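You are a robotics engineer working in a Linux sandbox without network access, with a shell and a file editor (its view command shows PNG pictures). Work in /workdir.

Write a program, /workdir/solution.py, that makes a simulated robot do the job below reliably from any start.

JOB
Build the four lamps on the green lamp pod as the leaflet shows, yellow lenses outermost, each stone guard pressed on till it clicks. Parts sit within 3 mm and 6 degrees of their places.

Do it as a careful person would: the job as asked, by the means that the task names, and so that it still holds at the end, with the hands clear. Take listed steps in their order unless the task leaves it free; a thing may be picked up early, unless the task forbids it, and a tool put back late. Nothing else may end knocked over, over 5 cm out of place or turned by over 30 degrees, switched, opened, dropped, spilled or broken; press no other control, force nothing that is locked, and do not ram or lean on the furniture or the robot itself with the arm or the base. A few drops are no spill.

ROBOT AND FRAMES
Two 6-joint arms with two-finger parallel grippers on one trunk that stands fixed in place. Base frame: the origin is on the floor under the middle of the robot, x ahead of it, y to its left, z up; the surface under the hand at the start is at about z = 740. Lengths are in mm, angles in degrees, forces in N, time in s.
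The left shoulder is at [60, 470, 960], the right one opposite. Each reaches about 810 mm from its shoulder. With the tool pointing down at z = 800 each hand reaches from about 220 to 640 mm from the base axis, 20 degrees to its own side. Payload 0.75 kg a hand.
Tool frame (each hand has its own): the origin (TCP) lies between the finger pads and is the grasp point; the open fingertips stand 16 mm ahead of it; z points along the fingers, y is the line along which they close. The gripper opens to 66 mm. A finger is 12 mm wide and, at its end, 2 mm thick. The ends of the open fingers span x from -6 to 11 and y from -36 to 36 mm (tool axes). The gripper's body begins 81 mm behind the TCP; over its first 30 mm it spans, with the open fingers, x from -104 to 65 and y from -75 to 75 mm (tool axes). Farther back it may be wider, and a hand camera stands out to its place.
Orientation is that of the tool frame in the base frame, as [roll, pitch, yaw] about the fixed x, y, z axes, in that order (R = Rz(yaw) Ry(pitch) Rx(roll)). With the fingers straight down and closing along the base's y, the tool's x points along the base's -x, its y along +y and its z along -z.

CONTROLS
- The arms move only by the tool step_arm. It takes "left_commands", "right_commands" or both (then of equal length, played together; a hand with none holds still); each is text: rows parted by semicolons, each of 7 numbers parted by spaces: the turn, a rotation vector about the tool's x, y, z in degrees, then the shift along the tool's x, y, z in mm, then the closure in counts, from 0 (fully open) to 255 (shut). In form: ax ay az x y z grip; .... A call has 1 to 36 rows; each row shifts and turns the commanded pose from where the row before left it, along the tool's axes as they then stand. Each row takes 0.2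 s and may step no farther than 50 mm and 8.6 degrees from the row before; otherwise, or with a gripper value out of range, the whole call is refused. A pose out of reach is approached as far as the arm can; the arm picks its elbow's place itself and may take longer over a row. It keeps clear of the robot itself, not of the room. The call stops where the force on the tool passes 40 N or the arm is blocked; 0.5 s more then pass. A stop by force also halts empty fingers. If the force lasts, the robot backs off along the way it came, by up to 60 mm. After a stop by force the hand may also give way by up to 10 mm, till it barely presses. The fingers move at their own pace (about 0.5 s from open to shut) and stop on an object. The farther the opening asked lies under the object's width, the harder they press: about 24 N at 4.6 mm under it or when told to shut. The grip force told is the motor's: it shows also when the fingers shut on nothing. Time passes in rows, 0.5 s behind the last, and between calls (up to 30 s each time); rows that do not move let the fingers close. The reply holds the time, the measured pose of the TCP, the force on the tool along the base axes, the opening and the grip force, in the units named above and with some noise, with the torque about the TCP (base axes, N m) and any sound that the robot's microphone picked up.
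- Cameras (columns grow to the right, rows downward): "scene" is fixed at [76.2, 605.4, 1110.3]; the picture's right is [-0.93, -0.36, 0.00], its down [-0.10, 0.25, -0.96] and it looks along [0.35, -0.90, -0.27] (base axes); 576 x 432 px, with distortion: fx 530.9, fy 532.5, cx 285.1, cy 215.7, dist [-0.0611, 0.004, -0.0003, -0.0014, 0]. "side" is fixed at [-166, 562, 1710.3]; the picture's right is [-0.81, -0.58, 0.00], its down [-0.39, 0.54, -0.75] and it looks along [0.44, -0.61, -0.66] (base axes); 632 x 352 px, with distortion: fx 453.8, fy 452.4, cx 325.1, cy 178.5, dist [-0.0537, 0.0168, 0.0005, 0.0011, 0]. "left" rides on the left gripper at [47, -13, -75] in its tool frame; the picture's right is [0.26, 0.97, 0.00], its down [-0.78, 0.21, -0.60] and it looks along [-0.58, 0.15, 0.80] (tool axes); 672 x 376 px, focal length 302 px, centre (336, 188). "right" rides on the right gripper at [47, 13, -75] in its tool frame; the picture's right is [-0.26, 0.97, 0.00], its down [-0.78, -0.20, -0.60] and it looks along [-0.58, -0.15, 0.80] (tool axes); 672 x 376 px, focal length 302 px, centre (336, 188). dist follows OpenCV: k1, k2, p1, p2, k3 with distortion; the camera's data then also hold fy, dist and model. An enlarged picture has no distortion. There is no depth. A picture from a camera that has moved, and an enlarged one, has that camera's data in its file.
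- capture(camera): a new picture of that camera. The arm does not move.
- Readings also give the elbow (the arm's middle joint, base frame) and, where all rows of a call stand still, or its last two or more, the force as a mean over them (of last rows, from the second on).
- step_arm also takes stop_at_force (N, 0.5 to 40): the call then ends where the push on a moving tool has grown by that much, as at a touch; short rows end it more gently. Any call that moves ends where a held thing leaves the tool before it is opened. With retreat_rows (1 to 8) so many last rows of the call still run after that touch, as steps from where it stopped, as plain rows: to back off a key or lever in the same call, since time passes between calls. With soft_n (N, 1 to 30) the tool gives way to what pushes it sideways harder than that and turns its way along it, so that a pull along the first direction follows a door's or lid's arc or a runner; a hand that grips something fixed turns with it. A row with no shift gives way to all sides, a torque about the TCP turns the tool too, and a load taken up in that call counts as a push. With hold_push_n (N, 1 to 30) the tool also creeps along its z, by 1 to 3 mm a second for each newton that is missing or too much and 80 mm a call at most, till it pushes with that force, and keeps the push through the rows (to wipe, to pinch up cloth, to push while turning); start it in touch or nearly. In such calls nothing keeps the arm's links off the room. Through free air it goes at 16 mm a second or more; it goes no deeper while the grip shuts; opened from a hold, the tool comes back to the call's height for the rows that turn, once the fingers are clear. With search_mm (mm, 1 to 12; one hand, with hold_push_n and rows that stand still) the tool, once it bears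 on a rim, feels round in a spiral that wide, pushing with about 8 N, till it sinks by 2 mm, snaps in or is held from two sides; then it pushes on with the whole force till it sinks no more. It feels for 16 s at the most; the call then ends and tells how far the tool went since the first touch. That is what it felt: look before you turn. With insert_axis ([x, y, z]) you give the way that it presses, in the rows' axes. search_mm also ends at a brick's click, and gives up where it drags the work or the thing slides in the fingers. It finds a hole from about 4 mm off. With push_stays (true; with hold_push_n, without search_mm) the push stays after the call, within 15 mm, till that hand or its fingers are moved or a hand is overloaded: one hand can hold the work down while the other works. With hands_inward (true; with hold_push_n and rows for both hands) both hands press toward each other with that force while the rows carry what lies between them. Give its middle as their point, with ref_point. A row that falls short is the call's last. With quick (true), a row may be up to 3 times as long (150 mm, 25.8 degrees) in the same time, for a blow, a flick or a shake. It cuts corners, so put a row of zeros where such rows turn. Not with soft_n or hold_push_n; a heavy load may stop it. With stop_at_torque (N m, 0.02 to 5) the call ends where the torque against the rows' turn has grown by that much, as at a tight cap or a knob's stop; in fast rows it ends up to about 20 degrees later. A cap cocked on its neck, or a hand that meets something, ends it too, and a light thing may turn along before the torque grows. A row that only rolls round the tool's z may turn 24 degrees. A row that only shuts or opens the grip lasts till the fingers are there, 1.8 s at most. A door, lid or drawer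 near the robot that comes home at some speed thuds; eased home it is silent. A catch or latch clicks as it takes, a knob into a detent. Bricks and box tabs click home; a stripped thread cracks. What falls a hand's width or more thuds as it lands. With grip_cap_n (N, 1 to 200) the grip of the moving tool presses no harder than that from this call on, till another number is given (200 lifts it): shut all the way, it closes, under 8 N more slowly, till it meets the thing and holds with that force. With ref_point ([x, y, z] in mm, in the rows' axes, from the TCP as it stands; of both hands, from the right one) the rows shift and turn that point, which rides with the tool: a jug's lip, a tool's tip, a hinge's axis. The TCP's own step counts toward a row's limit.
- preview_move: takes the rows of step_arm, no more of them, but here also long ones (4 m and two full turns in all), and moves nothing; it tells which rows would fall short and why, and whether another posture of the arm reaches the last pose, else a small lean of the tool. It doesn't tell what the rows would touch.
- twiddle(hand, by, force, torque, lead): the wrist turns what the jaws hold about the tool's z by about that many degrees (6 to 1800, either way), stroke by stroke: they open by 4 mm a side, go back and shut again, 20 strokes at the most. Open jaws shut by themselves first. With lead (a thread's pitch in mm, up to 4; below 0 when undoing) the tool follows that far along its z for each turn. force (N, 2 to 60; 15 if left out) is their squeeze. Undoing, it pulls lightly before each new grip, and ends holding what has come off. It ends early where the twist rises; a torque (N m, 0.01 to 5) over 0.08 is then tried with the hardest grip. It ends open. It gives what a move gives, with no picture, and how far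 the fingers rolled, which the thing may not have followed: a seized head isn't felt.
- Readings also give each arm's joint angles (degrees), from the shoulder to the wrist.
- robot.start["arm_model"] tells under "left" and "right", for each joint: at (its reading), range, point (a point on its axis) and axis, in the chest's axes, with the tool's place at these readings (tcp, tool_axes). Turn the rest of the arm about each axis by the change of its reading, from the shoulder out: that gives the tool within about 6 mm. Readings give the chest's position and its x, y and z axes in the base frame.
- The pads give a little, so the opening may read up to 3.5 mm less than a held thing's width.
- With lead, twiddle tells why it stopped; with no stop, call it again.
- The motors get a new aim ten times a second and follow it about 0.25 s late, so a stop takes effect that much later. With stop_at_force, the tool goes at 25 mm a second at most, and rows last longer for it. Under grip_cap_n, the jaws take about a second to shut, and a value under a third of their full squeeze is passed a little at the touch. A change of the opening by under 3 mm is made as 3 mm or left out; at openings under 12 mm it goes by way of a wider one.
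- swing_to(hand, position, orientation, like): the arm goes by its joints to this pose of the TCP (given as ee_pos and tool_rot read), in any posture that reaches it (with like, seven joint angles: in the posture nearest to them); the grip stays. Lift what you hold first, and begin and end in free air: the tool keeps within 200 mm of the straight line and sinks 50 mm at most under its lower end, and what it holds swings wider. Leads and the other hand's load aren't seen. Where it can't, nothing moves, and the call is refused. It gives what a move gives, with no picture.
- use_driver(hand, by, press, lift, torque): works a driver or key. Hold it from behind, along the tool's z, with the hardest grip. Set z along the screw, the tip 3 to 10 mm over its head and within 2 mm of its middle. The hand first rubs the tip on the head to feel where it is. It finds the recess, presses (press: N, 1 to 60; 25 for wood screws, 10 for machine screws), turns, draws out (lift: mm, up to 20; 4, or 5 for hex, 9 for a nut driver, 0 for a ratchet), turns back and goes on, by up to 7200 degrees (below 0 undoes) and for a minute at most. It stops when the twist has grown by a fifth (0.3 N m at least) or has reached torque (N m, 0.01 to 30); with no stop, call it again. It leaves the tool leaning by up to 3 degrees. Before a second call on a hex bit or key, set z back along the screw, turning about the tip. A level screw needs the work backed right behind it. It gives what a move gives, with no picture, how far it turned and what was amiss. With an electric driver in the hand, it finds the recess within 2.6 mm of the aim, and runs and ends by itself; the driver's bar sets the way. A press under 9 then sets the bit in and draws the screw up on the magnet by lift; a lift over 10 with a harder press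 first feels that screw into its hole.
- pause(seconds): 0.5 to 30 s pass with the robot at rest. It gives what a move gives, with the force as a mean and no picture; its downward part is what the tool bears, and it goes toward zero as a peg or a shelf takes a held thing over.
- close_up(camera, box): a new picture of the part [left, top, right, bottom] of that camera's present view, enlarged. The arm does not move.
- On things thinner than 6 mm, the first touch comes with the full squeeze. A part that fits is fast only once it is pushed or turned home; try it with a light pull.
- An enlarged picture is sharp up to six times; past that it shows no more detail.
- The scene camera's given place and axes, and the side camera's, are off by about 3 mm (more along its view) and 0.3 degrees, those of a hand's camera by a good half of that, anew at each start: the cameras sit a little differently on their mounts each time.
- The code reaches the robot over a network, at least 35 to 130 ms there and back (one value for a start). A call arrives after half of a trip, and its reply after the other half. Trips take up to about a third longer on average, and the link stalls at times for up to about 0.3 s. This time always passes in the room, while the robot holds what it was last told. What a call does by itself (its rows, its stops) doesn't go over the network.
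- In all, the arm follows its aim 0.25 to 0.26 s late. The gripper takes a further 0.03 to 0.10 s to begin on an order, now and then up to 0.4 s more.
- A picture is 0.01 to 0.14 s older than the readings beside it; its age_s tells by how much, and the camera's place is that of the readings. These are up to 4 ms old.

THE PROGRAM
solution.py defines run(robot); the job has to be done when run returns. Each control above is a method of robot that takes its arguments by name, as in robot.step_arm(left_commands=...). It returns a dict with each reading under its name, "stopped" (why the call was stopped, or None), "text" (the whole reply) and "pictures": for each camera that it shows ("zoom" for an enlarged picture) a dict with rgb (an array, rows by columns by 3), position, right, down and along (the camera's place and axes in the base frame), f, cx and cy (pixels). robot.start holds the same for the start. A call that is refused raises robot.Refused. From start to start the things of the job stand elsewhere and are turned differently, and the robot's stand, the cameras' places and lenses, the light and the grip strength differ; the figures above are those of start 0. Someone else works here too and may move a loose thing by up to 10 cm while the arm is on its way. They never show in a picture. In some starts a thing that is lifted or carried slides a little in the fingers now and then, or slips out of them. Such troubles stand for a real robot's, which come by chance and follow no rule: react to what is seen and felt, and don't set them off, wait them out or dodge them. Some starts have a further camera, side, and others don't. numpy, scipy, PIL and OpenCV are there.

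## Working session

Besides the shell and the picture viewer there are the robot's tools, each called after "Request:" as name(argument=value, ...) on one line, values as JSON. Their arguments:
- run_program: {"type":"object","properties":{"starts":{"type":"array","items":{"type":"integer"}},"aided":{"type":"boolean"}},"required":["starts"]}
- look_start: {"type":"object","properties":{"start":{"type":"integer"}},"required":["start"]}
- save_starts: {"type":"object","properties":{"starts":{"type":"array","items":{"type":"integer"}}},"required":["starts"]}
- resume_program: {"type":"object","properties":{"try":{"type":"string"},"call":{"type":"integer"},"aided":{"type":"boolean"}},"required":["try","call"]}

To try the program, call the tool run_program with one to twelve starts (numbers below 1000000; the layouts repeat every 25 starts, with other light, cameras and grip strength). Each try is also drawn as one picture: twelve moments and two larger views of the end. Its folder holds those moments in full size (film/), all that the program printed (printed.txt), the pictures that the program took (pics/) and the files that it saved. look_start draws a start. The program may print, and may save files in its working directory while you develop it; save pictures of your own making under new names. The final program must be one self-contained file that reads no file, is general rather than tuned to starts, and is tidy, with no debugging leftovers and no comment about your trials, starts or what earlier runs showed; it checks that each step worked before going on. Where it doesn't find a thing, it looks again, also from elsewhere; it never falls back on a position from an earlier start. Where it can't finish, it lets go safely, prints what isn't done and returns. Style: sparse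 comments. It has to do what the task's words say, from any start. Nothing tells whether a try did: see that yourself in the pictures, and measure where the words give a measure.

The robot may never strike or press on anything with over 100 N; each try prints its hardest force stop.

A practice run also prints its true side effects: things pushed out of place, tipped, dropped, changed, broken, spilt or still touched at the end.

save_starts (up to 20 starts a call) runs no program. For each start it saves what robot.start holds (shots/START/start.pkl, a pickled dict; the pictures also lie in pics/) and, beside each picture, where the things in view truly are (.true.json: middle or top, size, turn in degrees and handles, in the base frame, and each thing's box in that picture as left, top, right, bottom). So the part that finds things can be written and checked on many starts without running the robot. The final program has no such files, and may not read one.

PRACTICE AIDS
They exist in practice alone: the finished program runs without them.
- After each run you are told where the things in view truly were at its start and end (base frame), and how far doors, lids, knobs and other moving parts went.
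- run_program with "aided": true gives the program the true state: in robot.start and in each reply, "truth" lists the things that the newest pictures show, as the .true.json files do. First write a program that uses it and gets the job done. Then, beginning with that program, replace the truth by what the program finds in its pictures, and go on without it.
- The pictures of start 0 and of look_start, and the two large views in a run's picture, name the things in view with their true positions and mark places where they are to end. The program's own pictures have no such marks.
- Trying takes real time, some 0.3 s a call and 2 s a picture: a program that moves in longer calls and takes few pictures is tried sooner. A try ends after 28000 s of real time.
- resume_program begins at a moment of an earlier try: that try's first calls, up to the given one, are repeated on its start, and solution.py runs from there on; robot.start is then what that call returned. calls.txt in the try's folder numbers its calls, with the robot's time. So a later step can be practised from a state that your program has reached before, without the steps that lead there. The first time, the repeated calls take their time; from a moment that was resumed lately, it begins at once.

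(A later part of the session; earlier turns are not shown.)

```bash
cd /workdir && ls runs | tail -30; cat tmp/s5.py; cat tmp/lib.py; ls tmp; cat runs/021*/log.txt | head -150
```

```text
007_start4
007_start8
008_start29
008_start33
009_start4
010_start4
011_start4
012_start4
013_start4
014_start4
015_start4
016_start4
017_start4
018_start4
019_start12
019_start16
019_start18
019_start6
020_start12
020_start16
020_start6
021_start4
022_start0
022_start1
022_start11
022_start12
022_start16
022_start18
022_start3
022_start7
# python tmp/s5.py RUN sel... ; sel = index or tag
exec(open('/workdir/tmp/lib.py').read())
import types
ims=[]
for a in sys.argv[1:]:
    if 'start' in a: L=load(a); run_=a; continue
    for n,l in enumerate(L):
        if 'pic' in l and (a==str(n) or a==l['tag'] or ('-' in a and int(a.split('-')[0])<=n<=int(a.split('-')[1]))):
            v=view(l); im=draw(v,*[types.SimpleNamespace(**f) for f in l['fits']]); cv2.putText(im,'%s #%d %s'%(run_[9:],n,l['tag']),(10,50),0,1.6,(255,255,255),3); ims.append(im)
n=len(ims); cols=1 if n==1 else 2 if n<=6 else 3 if n<=12 else 4; w=[0,1100,700,560,450][cols]
cv2.imwrite('/workdir/tmp/a.png',tile(ims,cols,w,int(w*.56)))
import sys,glob
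for f in ('a_geo','b_vis','c_arm','d_map','e_job','dbg'): exec(open(f'/workdir/dev/{f}.py').read())
sys.path[:0]=['/workdir/tmp']; from mont import tile
def load(run): return pickle.load(open(f'/workdir/runs/{run}/log.pkl','rb'))
def view(l,m=3):
    pic=dict(l['pic']); pic['rgb']=pic['rgb'] if pic['rgb'].ndim==3 else cv2.imdecode(pic['rgb'],1)
    v=View(pic,l['pose'],l['q'])
    for side in (-1,1): v.hide(apply(inv(l['mount']),finger_cloud(l['width'],side)),m)
    return v
def crop(im,v,T,r=130):
    u=(v.project(apply(T,[0,0,8]))*2).astype(int); r=int(v.f/T[2,3]*27*2); im=cv2.copyMakeBorder(im,r,r,r,r,0); return im[u[1]:u[1]+2*r,u[0]:u[0]+2*r]

import json
KIND={'reflector':'reflector','yellow lamp lens':'yellow','white lamp lens':'white','stone guard':'guard'}
def truth(s):
    T={}
    for f in glob.glob(f'/workdir/shots/{s%25}/pics/*.true.json'):
        t=json.load(open(f))
        for x in (t if isinstance(t,list) else t['things']):
            if x['name'] in KIND: T[tuple(x['centre'])]=KIND[x['name']]
    return [(k,np.array(p)) for p,k in T.items()]
a.png
b.png
c1.py
c2.py
c3.py
c4.py
f1.pkl
f1.py
f2.py
f3.py
j1.py
j2.py
j3.py
k1.py
lay.png
lay.py
lay2.py
lib.py
m.py
m_scene.png
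m_side.png
mont.py
pl.py
plot.py
r1.py
s1.py
s2.py
s3.py
s4.py
s5.py
t1.py
t2.py
t3.py
t4.py
t5.py
t6.py
t7.py
t8.py
t9.py
v1.py
v2.py
   !! call 3 ['spot_pod'] {'taken': ''}
   #0 spot_pod [ 301.1 -203.5 1049.8] tilt 172.2 cov 1.00 1.00
   !! call 4 ['spot_pod'] {'taken': ''}
   !! call 5 ['see_pod'] {'2.71 times; it has an f, cx and cy of its own': ''}
   #2 see_pod [ 514.2 -160.2  759.9] tilt 1.2 cov 1.00 1.00
   !! call 7 ['see_pod'] {'1.55 times; it has an f, cx and cy of its own': ''}
   #3 see_pod [ 514.5 -160.2  761.3] tilt 0.8 cov 1.00 1.00
   !! call 9 ['see_pod'] {'1.37 times; it has an f, cx and cy of its own': ''}
   #4 see_pod [ 511.8 -155.   760.5] tilt 0.1 cov 0.99 0.95
   !! call 11 ['see_pod'] {'1.37 times; it has an f, cx and cy of its own': ''}
   #5 see_pod [ 512.8 -156.   759.9] tilt 0.2 cov 1.00 0.87
   !! call 13 ['see_pod'] {'1.00 times; it has an f, cx and cy of its own': ''}
   #6 see_pod [ 513.  -156.7  759.2] tilt 0.4 cov 0.99 0.81
   !! call 15 ['see_pod'] {'1.01 times; it has an f, cx and cy of its own': ''}
   #7 see_pod [ 514.4 -156.8  760.2] tilt 0.1 cov 1.00 1.00
   !! call 17 ['see_pod'] {'1.77 times; it has an f, cx and cy of its own': ''}
   #8 see_pod [ 512.9 -158.1  759.1] tilt 0.4 cov 0.99 0.98
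 calibrated right [ 0.   0.   0.5  1.  -1.2  1.8] 7 [ 513.  -158.4  760.     0.     0.     0.4]
   !! call 19 ['survey'] {'taken': ''}
   !! call 21 ['survey'] {'taken': ''}
   !! call 23 ['survey'] {'taken': ''}
   !! call 25 ['survey'] {'taken': ''}
   !! call 27 ['survey'] {'taken': ''}
   !! call 29 ['survey'] {'taken': ''}
 survey g(434,-224) y(501,-359) r(377,37) r(310,81) y(519,160) g(405,-134) g(374,-304) r(356,-389) w(348,-40) r(335,-185) g(300,-415) w(252,-166) y(432,-5)
PUT reflector 3 call 29 pod [ 513.  -158.4    0.4] t 31
  pick right reflector [ 335.5 -185.8  739.6] turn 0 lean 8
   !! call 31 ['pick'] {'1.80 times; it has an f, cx and cy of its own': ''}
   #15 pick reflector [ 335.2 -185.   740.8] tilt 0.9 cov 0.90 1.00
   grasped 28.50 [-2.6  0.  -1.6  0.4  0.6 -0.1] lag [ 0.3  0.3 -0.4  0.7 -0.3 -0.6]
  place turn 0 [512.5 -77.4 760. ]
   !! call 39 ['see_held'] {'2.00 times; it has an f, cx and cy of its own': ''}
   #16 see_held reflector [501.8 -74.1 789.7] tilt 0.7 cov 0.80 0.81
   held moved [ 0.4  0.  -0.   0.3 -1.  -0. ]
   #16 aim_at socket [513.1 -77.6 759.9] tilt 0.1 cov 1.00 0.48
       place [-6.5 -2.3 18.7] [-15.2  -0.3   1.3] 28.50 0
       place [-3.1 -1.  15.8] [-14.6  -0.8   1.1] 28.50 0
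       place [-1.5 -0.3 11.9] [-12.6  -1.1   2.4] 28.50 0
       place [ 0.2  0.2 11. ] [-16.5  -1.3   1.6] 28.50 0
       place [0.7 0.2 7.2] [-15.5  -0.7   2.4] 28.50 0
       seat [0.8 0.3 3.6] [-11.   -1.3   1.9] 28.50 0
       seat [ 1.1  0.7 -1. ] [-16.1  -1.    3.8] 28.50 0
   !! call 49 ['inspect'] {'2.00 times; it has an f, cx and cy of its own': ''}
   #17 inspect reflector [512.6 -76.4 759.3] tilt 1.3 cov 0.76 1.00
PUT reflector 2 call 49 pod [ 513.1 -157.4    0.4] t 58
  pick right reflector [ 356.2 -389.4  740.8] turn 0 lean 4
   !! call 51 ['pick'] {'1.80 times; it has an f, cx and cy of its own': ''}
   #18 pick reflector [ 356.3 -388.6  741.8] tilt 1.6 cov 0.63 1.00
   grasped 28.50 [-2.3  0.  -0.2 -0.2  0.7 -0.1] lag [ 0.2  0.3 -0.2  0.  -0.4  0. ]
  place turn 0 [ 512.9 -130.4  760. ]
   !! call 59 ['see_held'] {'2.00 times; it has an f, cx and cy of its own': ''}
   #19 see_held reflector [ 511.3 -131.5  790.4] tilt 1.4 cov 0.67 0.80
   held moved [ 1.1 -0.  -0.8  0.4 -1.5 -0. ]
   #19 aim_at socket [ 513.1 -130.3  759.9] tilt 0.0 cov 1.00 0.54
       place [-6.1 -5.4 17.9] [-13.1  -0.8   1.4] 28.50 0
       place [-3.2 -1.2 15.6] [-13.2  -1.1   1.7] 28.50 0
       place [-1.3  0.6 13.8] [-12.9  -0.9   2. ] 28.50 0
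       place [-0.8  0.9  9.8] [-12.5  -0.4   2.2] 28.50 0
       place [0.1 1.  7.2] [-13.1  -0.9   1.9] 28.50 0
       seat [0.7 0.6 4.3] [-12.7  -0.6   2.9] 28.50 0
       seat [ 1.   0.2 -0.5] [-11.3  -0.6   2.7] 28.50 0
   !! call 69 ['inspect'] {'2.00 times; it has an f, cx and cy of its own': ''}
   #20 inspect reflector [ 512.9 -129.2  760.4] tilt 2.4 cov 0.64 1.00
PUT reflector 1 call 69 pod [ 513.1 -156.2    0.4] t 87
  pick right reflector [377.5  37.6 741.4] turn 0 lean 8
   !! call 71 ['pick'] {'1.80 times; it has an f, cx and cy of its own': ''}
   #21 pick reflector [379.7  39.1 739.1] tilt 0.8 cov 0.94 1.00
   grasped 29.20 [-1.3  0.  -0.3  0.6 -0.1  0.1] lag [ 0.4 -0.2  0.2  0.3 -0.6  0.1]
  place turn 0 [ 513.2 -183.2  760. ]
   !! call 79 ['see_held'] {'2.00 times; it has an f, cx and cy of its own': ''}
   #22 see_held reflector [ 505.9 -181.   785.5] tilt 0.6 cov 0.75 0.82
   held moved [-0.4  0.1 -0.4  0.2 -0.7 -0. ]
   #22 aim_at socket [ 513.6 -182.7  760. ] tilt 0.0 cov 1.00 0.44
       place [-6.6 -2.  22.6] [-10.5  -0.5   1.8] 29.20 0
       place [-3.7 -0.6 17.3] [-9.6 -1.   1. ] 29.20 0
       place [-1.9  0.3 12.4] [-9.4 -1.   1.1] 29.20 0
       place [-0.6  0.3 10.1] [-9.8 -0.4  1.7] 29.20 0
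       place [0.1 0.4 7.1] [-9.5 -1.1  2.4] 29.20 0
       seat [0.1 0.6 1.5] [-8.6 -0.9  2.4] 29.20 0
       seat [ 0.2  1.3 -0.7] [-6.3  0.2  3.7] 29.20 0
   !! call 89 ['inspect'] {'2.00 times; it has an f, cx and cy of its own': ''}
   #23 inspect reflector [ 513.1 -181.1  759.9] tilt 1.1 cov 0.77 1.00
PUT reflector 0 call 89 pod [ 512.9 -154.1    0.4] t 112
  pick right reflector [310.8  81.8 739.7] turn 0 lean 12
   !! call 91 ['pick'] {'1.80 times; it has an f, cx and cy of its own': ''}
   #24 pick reflector [311.1  81.4 739.7] tilt 0.8 cov 0.77 1.00
   grasped 29.20 [-0.9  0.   0.6  0.4 -0.6  0.1] lag [ 0.4 -0.2  0.2  0.5 -0.7 -0. ]
  place turn 0 [ 513.5 -235.1  760. ]
   !! call 99 ['see_held'] {'2.00 times; it has an f, cx and cy of its own': ''}
   #25 see_held reflector [ 505.5 -229.4  788.2] tilt 1.6 cov 0.81 0.80
   held moved [-0.1  0.  -0.7  0.4  0.9  0. ]
   #25 aim_at socket [ 513.2 -235.6  760.1] tilt 0.0 cov 1.00 0.54
       place [-8.   0.1 22.7] [-7.8 -0.6  3.1] 29.20 0
       place [-3.3  0.2 17.4] [-8.3 -0.6  1.8] 29.20 0
       place [-0.6  0.4 12.1] [-8.2 -0.   2.5] 29.20 0
       place [-0.1  0.4 10.7] [-6.6  0.   3.4] 29.20 0
       place [1.2 0.4 7.7] [-7.7 -0.7  2.3] 29.20 0
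       seat [2.7 0.5 5.7] [-3.6 -0.8  3.5] 29.20 0
       seat [1.6 0.4 1.4] [-9.2 -0.8  2.6] 29.20 0
       seat [2.  0.1 0.1] [-3.8 -1.4  2.4] 29.20 0
   !! call 110 ['inspect'] {'2.00 times; it has an f, cx and cy of its own': ''}
   #26 inspect reflector [ 514.6 -233.8  760.2] tilt 0.6 cov 0.73 1.00
   !! call 112 ['see_pod'] {'1.30 times; it has an f, cx and cy of its own': ''}
   #27 see_pod [ 514.4 -153.5  758.3] tilt 0.9 cov 0.52 0.83
PUT yellow 3 call 112 pod [ 514.4 -153.5    0.5] t 143
  pick right yellow [ 501.9 -359.3  738.8] turn 0 lean 4
   !! call 114 ['pick'] {'1.80 times; it has an f, cx and cy of its own': ''}
   #28 pick yellow [ 501.4 -360.9  741. ] tilt 0.2 cov 0.97 1.00
   grasped 34.00 [-1.4  0.  -0.1 -0.2  0.2 -0.1] lag [ 0.1  0.4 -0.4 -0.1 -0.3  0.1]
  place turn 0 [513.7 -72.5 760. ]
   !! call 122 ['see_held'] {'2.00 times; it has an f, cx and cy of its own': ''}
   #29 see_held yellow [511.9 -74.2 797.8] tilt 11.9 cov 0.92 0.82
   held moved [ 1.   0.  -1.   0.2  0.  -0. ]
   #29 aim_at reflector [512.9 -72.5 759.3] tilt 0.3 cov 0.67 0.64
       place [-10.2  -6.2  25.4] [-11.3  -0.9   2.4] 34.00 0
       place [-8.8 -1.2 18.9] [-11.3  -0.9   1.8] 34.00 0
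       place [-1.8  1.  16.2] [-11.9  -0.6   1.5] 34.00 0
       place [ 0.4  0.9 12.6] [-13.2  -1.3   2.6] 34.00 0
       seat [0.4 0.7 8.2] [-12.5   0.2   2.3] 34.00 0
       seat [1.5 0.3 7.3] [-9.9 -0.7  7.9] 34.00 0
       seat [1.6 0.2 6.1] [-10.6   0.2   7.1] 34.20 0
   !! call 132 ['inspect'] {'2.00 times; it has an f, cx and cy of its own': ''}
   #30 inspect yellow [512.2 -72.3 765.6] tilt 0.4 cov 1.00 1.00
PUT white 2 call 132 pod [ 512.8 -153.3    0.5] t 172
  pick right white [348.6 -40.6 738.7] turn 0 lean 4
   !! call 134 ['pick'] {'1.80 times; it has an f, cx and cy of its own': ''}
   #31 pick white [348.9 -41.2 741. ] tilt 0.2 cov 1.00 1.00
   grasped 34.00 [-0.7  0.   0.4  0.3 -0.   0.1] lag [ 0.2  0.2 -0.2  0.2 -0.5  0. ]
  place turn 0 [ 512.6 -126.3  760. ]
   !! call 141 ['see_held'] {'2.00 times; it has an f, cx and cy of its own': ''}
   #32 see_held white [ 502.5 -128.1  790. ] tilt 10.5 cov 0.90 0.82
   held moved [ 0.6  0.1 -0.9  0.2  0.1  0. ]
   #32 aim_at reflector [ 513.1 -126.8  760.1] tilt 0.0 cov 0.87 0.17
UPSET lamp 3 is not where it was call 141
  set_down [440.  -78.4 740. ] turn 0
   !! call 144 ['see_held'] {'2.00 times; it has an f, cx and cy of its own': ''}
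   #33 see_held white [438.8 -77.  764.2] tilt 0.4 cov 0.90 0.82
   held moved [-0.   0.   0.1  0.2  0.2 -0. ]
   !! call 150 ['see_pod'] {'1.30 times; it has an f, cx and cy of its own': ''}
   #34 see_pod [ 513.3 -153.   759.5] tilt 0.8 cov 0.56 0.94
   !! call 152 ['survey'] {'taken': ''}
 survey y(519,160) g(300,-415) y(433,-5) w(439,-76) g(433,-223) g(372,-303) w(251,-164) g(403,-133)
PUT white 2 call 152 pod [ 513.3 -153.     1.2] t 194
  pick right white [439.8 -76.9 738.7] turn 0 lean 4
   !! call 154 ['pick'] {'1.80 times; it has an f, cx and cy of its own': ''}
   #36 pick white [440.4 -77.8 740.5] tilt 0.3 cov 1.00 1.00
   grasped 34.00 [-0.7  0.  -0.6 -0.   0.8  0. ] lag [ 0.3 -0.1  0.2  0.3 -0.7  0. ]
  place turn 0 [ 512.7 -126.   760. ]
   !! call 161 ['see_held'] {'2.00 times; it has an f, cx and cy of its own': ''}
   #37 see_held white [ 506.3 -123.2  788.4] tilt 11.1 cov 0.86 0.80
```

View /workdir/start0/pics/000_scene.png

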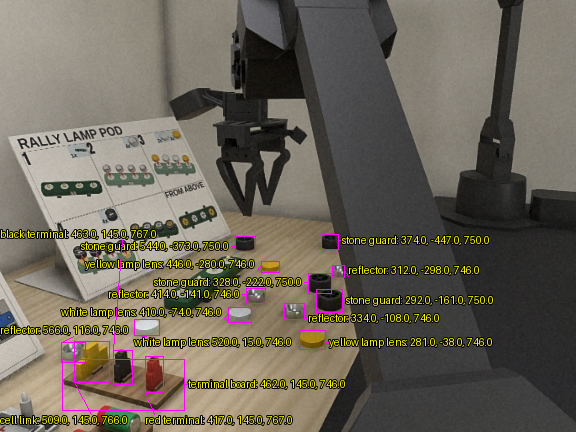

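```bash
cd /workdir && grep -v "!! call.*\(taken\|times;\)" runs/021_start4/log.txt | sed -n 110,330p
```

```text
   grasped 34.00 [-0.7  0.  -0.6 -0.   0.8  0. ] lag [ 0.3 -0.1  0.2  0.3 -0.7  0. ]
  place turn 0 [ 512.7 -126.   760. ]
   #37 see_held white [ 506.3 -123.2  788.4] tilt 11.1 cov 0.86 0.80
   held moved [ 1.1  0.1 -1.   0.1  0.1  0. ]
   #37 aim_at reflector [ 513.1 -126.6  760.3] tilt 0.1 cov 0.78 0.43
       place [-11.9  -1.7  25.9] [-9.5 -1.2  2. ] 34.00 0
       place [-6.8 -1.3 19.7] [-9.9 -0.9  1.6] 34.00 0
       place [-3.2  0.5 15.9] [-10.2  -1.1   2. ] 34.00 0
       place [ 0.8  0.7 12.6] [-10.1  -0.8   3. ] 34.00 0
       seat [1.1 0.6 8.9] [-8.7 -1.4  2.4] 34.00 0
       seat [1.7 0.7 7.3] [-8.6 -0.8  6.1] 34.00 0
       seat [1.6 0.8 7.2] [-7.4 -0.2  5.6] 34.00 0
   #38 inspect white [ 513.6 -125.4  766.7] tilt 0.5 cov 1.00 1.00
PUT white 1 call 171 pod [ 514.1 -152.4    1.2] t 221
  pick right white [ 251.1 -164.6  739.4] turn 0 lean -12
   #39 pick white [ 253.1 -165.7  742.3] tilt 0.2 cov 1.00 1.00
   grasped 34.00 [-4.1  0.  -0.8  0.3  0.9  0. ] lag [ 0.2  0.2 -0.1  0.4 -0.5 -0. ]
  place turn 0 [ 514.6 -179.4  760. ]
   #40 see_held white [ 507.  -175.3  798.4] tilt 11.4 cov 0.91 0.84
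   held moved [ 0.   0.2 -0.7  0.2  0.3  0. ]
   #40 aim_at reflector [ 513.8 -179.5  760. ] tilt 0.0 cov 0.91 0.17
UPSET lamp 2 is not where it was call 180
  set_down [440.  -78.4 740. ] turn 0
   #41 see_held white [440.1 -72.5 763.7] tilt 0.1 cov 0.94 0.84
   held moved [ 0.  -0.  -0.   0.  -0.1  0. ]
   #42 see_pod [ 513.8 -152.1  759.7] tilt 0.4 cov 0.67 0.93
 survey y(519,160) y(433,-5) w(441,-77) g(434,-223) g(404,-133) g(374,-303) g(299,-414)
PUT white 1 call 191 pod [ 513.8 -152.1    1. ] t 246
  pick right white [441.5 -77.5 738.8] turn 0 lean 4
   #44 pick white [441.2 -78.3 740.4] tilt 0.3 cov 1.00 1.00
   grasped 34.00 [-1.9  0.  -0.  -0.   1.   0.3] lag [ 0.2 -0.4  0.7  0.4 -1.1 -0. ]
  place turn 0 [ 514.3 -179.1  760. ]
   #45 see_held white [ 508.4 -175.3  791.2] tilt 11.1 cov 0.83 0.82
   held moved [ 1.   0.1 -1.   0.2  0.2  0. ]
   #45 aim_at reflector [ 514.  -178.9  759.8] tilt 0.1 cov 0.65 0.51
       place [-12.3  -0.8  27.8] [-8.2 -0.8  2.3] 34.00 0
       place [-7.1 -0.3 21.6] [-7.8  0.5  2.6] 34.00 0
       place [-3.8 -0.3 14.7] [-7.9 -0.6  2.7] 34.00 0
       place [ 1.2 -0.2 12.5] [-9.5 -0.7  2.1] 34.00 0
       seat [ 1.6 -0.2  8.6] [-10.3  -2.    2.7] 34.00 0
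       seat [ 2.5 -0.4  7.9] [-6.4 -1.5  5.9] 34.00 0
       seat [ 2.6 -0.3  7.7] [-7.  -1.2  5.9] 34.00 0
   #46 inspect white [ 515.  -177.7  766.4] tilt 0.5 cov 0.99 1.00
PUT yellow 0 call 210 pod [ 514.6 -150.7    1. ] t 275
  pick right yellow [433.1  -5.1 738.6] turn 0 lean 8
   #47 pick yellow [434.   -6.3 739.6] tilt 0.1 cov 0.98 1.00
   grasped 33.90 [-3.   0.  -1.8  0.1  0.8  0.2] lag [ 0.2 -0.3  0.6  0.2 -0.9 -0.1]
  place turn 0 [ 516.  -231.7  760. ]
   #48 see_held yellow [ 509.1 -226.8  794.7] tilt 11.3 cov 0.97 0.84
   held moved [ 0.2  0.1 -0.9  0.3  0.  -0. ]
   #48 aim_at reflector [ 517.3 -231.7  759.8] tilt 0.3 cov 0.65 0.53
       place [-12.4  -0.3  27.9] [-8.2 -0.9  2.3] 33.90 0
       place [-7.  -0.2 21.8] [-7.4 -0.4  2.4] 33.90 0
       place [-3.4 -0.2 16.2] [-7.1 -0.5  3.1] 33.90 0
       place [ 0.5 -0.3 12. ] [-7.5 -0.7  1.7] 33.90 0
       seat [1.  0.1 8.8] [-7.1 -1.1  4.6] 33.90 0
       seat [2.4 0.2 6.9] [-3.1 -0.6  6.5] 33.90 0
   #49 inspect yellow [ 517.3 -230.9  766.5] tilt 0.5 cov 0.99 1.00
   #50 see_pod [ 515.5 -149.7  759.5] tilt 0.5 cov 0.88 0.92
PUT guard 3 call 230 pod [ 515.5 -149.7    1.6] t 306
  pick right guard [ 434.8 -223.8  739.1] turn 0 lean 4
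   #51 pick guard [ 434.7 -223.3  740.3] tilt 0.6 cov 0.92 1.00
   grasped 40.40 [-2.8  0.  -1.2 -0.1  0.8  0.3] lag [ 0.1  0.1  0.2 -0.  -0.7 -0. ]
  place turn 0 [513.2 -68.8 760. ]
   #52 see_held guard [511.9 -71.8 799.9] tilt 6.4 cov 0.89 0.86
   held moved [-0.  -0.1 -0.1  0.3  0.4  0. ]
   #52 aim_at yellow [513.  -69.6 766.5] tilt 0.1 cov 0.98 0.53
       place [-9.8 -5.  25.5] [-13.2  -1.4   2.3] 40.40 0
       place [-6.7 -0.  22.8] [-13.8  -1.7   1.4] 40.40 0
       place [-3.   0.2 16.4] [-13.8   0.2   1.7] 40.40 0
       place [ 0.6  0.5 12.2] [-13.9  -1.2   2.1] 40.40 0
       seat [1.9 0.4 9.9] [-9.9 -0.5  2.2] 40.40 0
       seat [2.  0.6 7.8] [-10.4  -1.4   2.8] 40.40 0
       seat [2.  0.6 5.4] [-14.   -0.9   1.4] 40.40 0
       seat [2.  0.5 2.7] [-10.8  -0.7   1.9] 40.40 0
       seat [2.4 0.7 1. ] [-6.7 -2.2  5.6] 40.40 0
       seat [2.3 0.5 0.8] [-11.8  -0.2   6. ] 40.40 0
   #53 inspect guard [512.9 -68.4 760.3] tilt 0.6 cov 0.58 1.00
       press [ 2.4  0.9 26.5] [-9.3 -0.6  2.4] 32.40 0
       press [-0.6  0.8 27. ] [-14.8  -0.1   1.1] 32.40 0
       press [ 0.3  1.3 27.1] [-14.3  -0.8   1.9] 32.40 0
       press [ 1.3  1.7 21.1] [-4.7 -0.1  5.9] 32.40 0
       press [ 1.5  1.7 20.8] [-8.9 -0.6 11.3] 32.40 0
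       press [ 1.7  1.7 20.7] [ 2.  -1.  15.1] 32.40 0
   !! call 259 ['press'] {'heard': 'snap'}
       press [ 1.1  1.2 19.7] [-6.4 -0.9 18.4] 32.40 1
       press [ 2.3  1.4 20. ] [-11.5  -0.9   1.8] 32.40 1
       press [ 4.7  1.5 64.7] [ 0.9  0.7 -4.6] 32.40 1
PUT guard 2 call 261 pod [ 515.1 -149.3    1.6] t 365
  pick right guard [ 404.5 -133.9  739.4] turn 0 lean 4
   #54 pick guard [ 404.5 -134.   740. ] tilt 0.6 cov 0.91 1.00
   grasped 40.50 [-2.9  0.  -1.7  0.1  1.3  0.2] lag [ 0.2 -0.3  0.7  0.2 -1.  -0.1]
  place turn 0 [ 514.4 -122.3  760. ]
   #55 see_held guard [ 507.6 -119.2  802.8] tilt 6.6 cov 0.82 0.84
   held moved [ 0.4  0.  -0.2  0.3  0.5  0. ]
   #55 aim_at white [ 514.  -122.5  766.6] tilt 0.1 cov 0.91 0.51
       place [-11.5  -3.2  28.8] [-11.1  -0.9   1.5] 40.50 1
       place [-5.7 -1.3 22.7] [-8.5 -0.8  1.5] 40.50 1
       place [-3.8  0.2 16.5] [-11.   -0.1   2.2] 40.50 1
       place [ 1.1  0.5 14.6] [-10.7  -0.1   1.7] 40.50 1
       seat [ 1.7  0.6 11.3] [-8.2 -0.3  2. ] 40.50 1
       seat [2.2 0.7 7.6] [-5.9 -1.1  2. ] 40.50 1
       seat [2.4 0.4 4.5] [-6.4  0.1  2.4] 40.50 1
       seat [2.7 0.7 1.7] [-4.3 -0.7  6.6] 40.50 1
       seat [2.7 0.7 1.5] [-4.3 -0.2  6.9] 40.50 1
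   #56 inspect guard [ 515.  -120.7  759.8] tilt 0.3 cov 0.56 1.00
       press [ 1.4  0.6 26.4] [-13.7  -1.3   1.7] 32.50 1
       press [ 1.6  0.6 21.1] [-3.4 -0.8  6.6] 32.50 1
       press [ 2.   0.6 20.9] [-5.3 -0.4 12.9] 32.50 1
       press [ 1.9  0.7 20.8] [-1.9 -0.8 16.4] 32.50 1
   !! call 287 ['press'] {'heard': 'snap'}
       press [ 1.6  0.4 19.9] [ 2.1 -1.  20.8] 32.40 2
       press [ 1.9  0.6 20. ] [-3.2 -1.1  1.4] 32.40 2
       press [ 3.7  0.8 63.6] [ 1.2 -0.8 -3.5] 32.50 2
PUT guard 1 call 289 pod [ 515.7 -147.7    1.6] t 424
  pick right guard [ 374.1 -303.6  738.8] turn 0 lean 4
   #57 pick guard [ 373.9 -302.4  740.8] tilt 0.4 cov 0.93 1.00
   grasped 40.40 [-2.3  0.  -1.1 -0.2  0.8  0.5] lag [ 0.1  0.4  0.2 -0.3 -0.8  0.2]
  place turn 0 [ 516.5 -174.7  760. ]
   #58 see_held guard [ 513.2 -179.6  799.2] tilt 6.4 cov 0.79 0.82
   held moved [ 0.7 -0.1  0.1  0.1  0.3  0. ]
   #58 aim_at white [ 515.9 -173.9  766.6] tilt 0.0 cov 0.90 0.47
       place [-11.6  -3.7  25.3] [-9.9 -0.7  1.5] 40.40 2
       place [-6.7 -1.2 21.8] [-9.9 -1.2  1.5] 40.40 2
       place [-2.5 -0.2 16.9] [-9.9 -0.7  1.3] 40.40 2
       place [ 0.   0.3 12.9] [-10.5  -0.9   1. ] 40.40 2
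       seat [ 1.  -0.1 11.7] [-9.5 -1.   4.7] 40.40 2
       seat [ 2.8  0.  10.1] [-3.1 -0.2  1.6] 40.40 2
       seat [3.8 0.1 8.8] [-4.  -0.4  2. ] 40.40 2
       seat [3.1 0.1 4.1] [-10.3  -0.5   2.5] 40.40 2
       seat [ 4.  -0.3  1.7] [-7.  -1.9  6.8] 40.40 2
       seat [ 4.4 -0.3  1.2] [-5.5  0.1  7.3] 40.40 2
   #59 inspect guard [ 517.8 -172.5  760.9] tilt 0.6 cov 0.54 1.00
       press [ 1.6 -0.6 25. ] [-11.1  -0.6   1. ] 33.30 2
       press [ 2.3 -0.3 28.8] [-9.7 -0.2  1.6] 33.30 2
       press [ 2.8 -0.2 21.3] [ 2.9 -1.   5. ] 33.30 2
       press [ 3.3 -0.2 21.1] [ 7.2  0.  12.1] 33.30 2
       press [ 2.7  0.  21.1] [-4.2 -0.5 16.4] 33.30 2
       press [ 2.7  0.  21. ] [ 3.7 -0.  19.9] 33.30 2
   !! call 319 ['press'] {'heard': 'snap'}
       press [ 2.6 -0.3 20.2] [ 9.  -0.6 25.2] 33.30 3
       press [ 2.7  0.1 20.4] [-0.3 -1.5  1.8] 33.10 3
       press [ 4.1  0.6 63.9] [ 0.7  0.3 -4.6] 33.30 3
PUT guard 0 call 321 pod [ 517.1 -145.5    1.6] t 492
  pick right guard [ 299.9 -414.3  739.1] turn 0 lean 0
   #60 pick guard [ 299.8 -411.9  741.4] tilt 0.5 cov 0.90 1.00
   grasped 40.40 [-3.7  0.  -1.  -0.2  1.  -0.1] lag [-0.4  0.7 -0.1 -0.6 -0.7 -0.1]
  place turn 0 [ 519.3 -226.5  760. ]
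   #61 see_held guard [ 518.3 -234.   796.9] tilt 6.1 cov 0.88 0.87
   held moved [ 0.  -0.   0.1  0.3  0.4  0. ]
   #61 aim_at yellow [ 521.2 -226.4  766.5] tilt 0.1 cov 1.00 0.38
       place [-11.6  -8.6  23.7] [-8.4 -0.7  1.6] 40.40 3
       place [-6.2 -0.6 21.3] [-9.6 -1.5  1.1] 40.40 3
       place [-4.2 -0.2 16.9] [-9.8 -0.   2.7] 40.40 3
       place [ 1.6 -0.2 13.6] [-9.6 -0.4  2.1] 40.40 3
       seat [ 2.1 -0.1 11.1] [-5.7 -1.4  2.1] 40.40 3
       seat [ 4.1 -0.6  9.4] [-3.2  0.2  2.3] 40.40 3
       seat [ 2.7 -0.8  5.5] [-9.2 -0.8  2.2] 40.40 3
       seat [ 3.1 -0.6  2.8] [-6.3 -0.8  2.4] 40.40 3
       seat [ 3.9 -0.7  2. ] [-1.2 -0.7  6.2] 40.40 3
       seat [ 4.  -0.6  1.9] [-0.1 -0.8  6.4] 40.40 3
   #62 inspect guard [ 523.6 -226.3  761.3] tilt 0.9 cov 0.55 1.00
       press [ 1.  -3.1 26.7] [-10.1  -0.4   0.3] 33.30 3
       press [ 2.3 -2.9 27.8] [-11.   -0.9   1.4] 33.30 3
       press [ 1.4 -0.1 29.8] [-9.5 -0.1  2. ] 33.30 3
       press [ 1.8  1.3 21.8] [-5.   0.5  6.4] 33.30 3
       press [ 2.1  1.1 21.6] [-1.5 -0.1 13.8] 33.30 3
       press [ 2.1  1.  21.5] [-4.9 -0.3 17.7] 33.30 3
   !! call 352 ['press'] {'heard': 'snap'}
       press [ 1.6  0.8 20.5] [ 0.8 -0.1 21.5] 33.30 4
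       press [ 2.9  1.2 20.9] [ 2.9 -0.2  0.3] 33.30 4
       press [ 2.6  1.5 66.2] [ 1.2  0.2 -3.8] 33.30 4
END call 355 t 554
```

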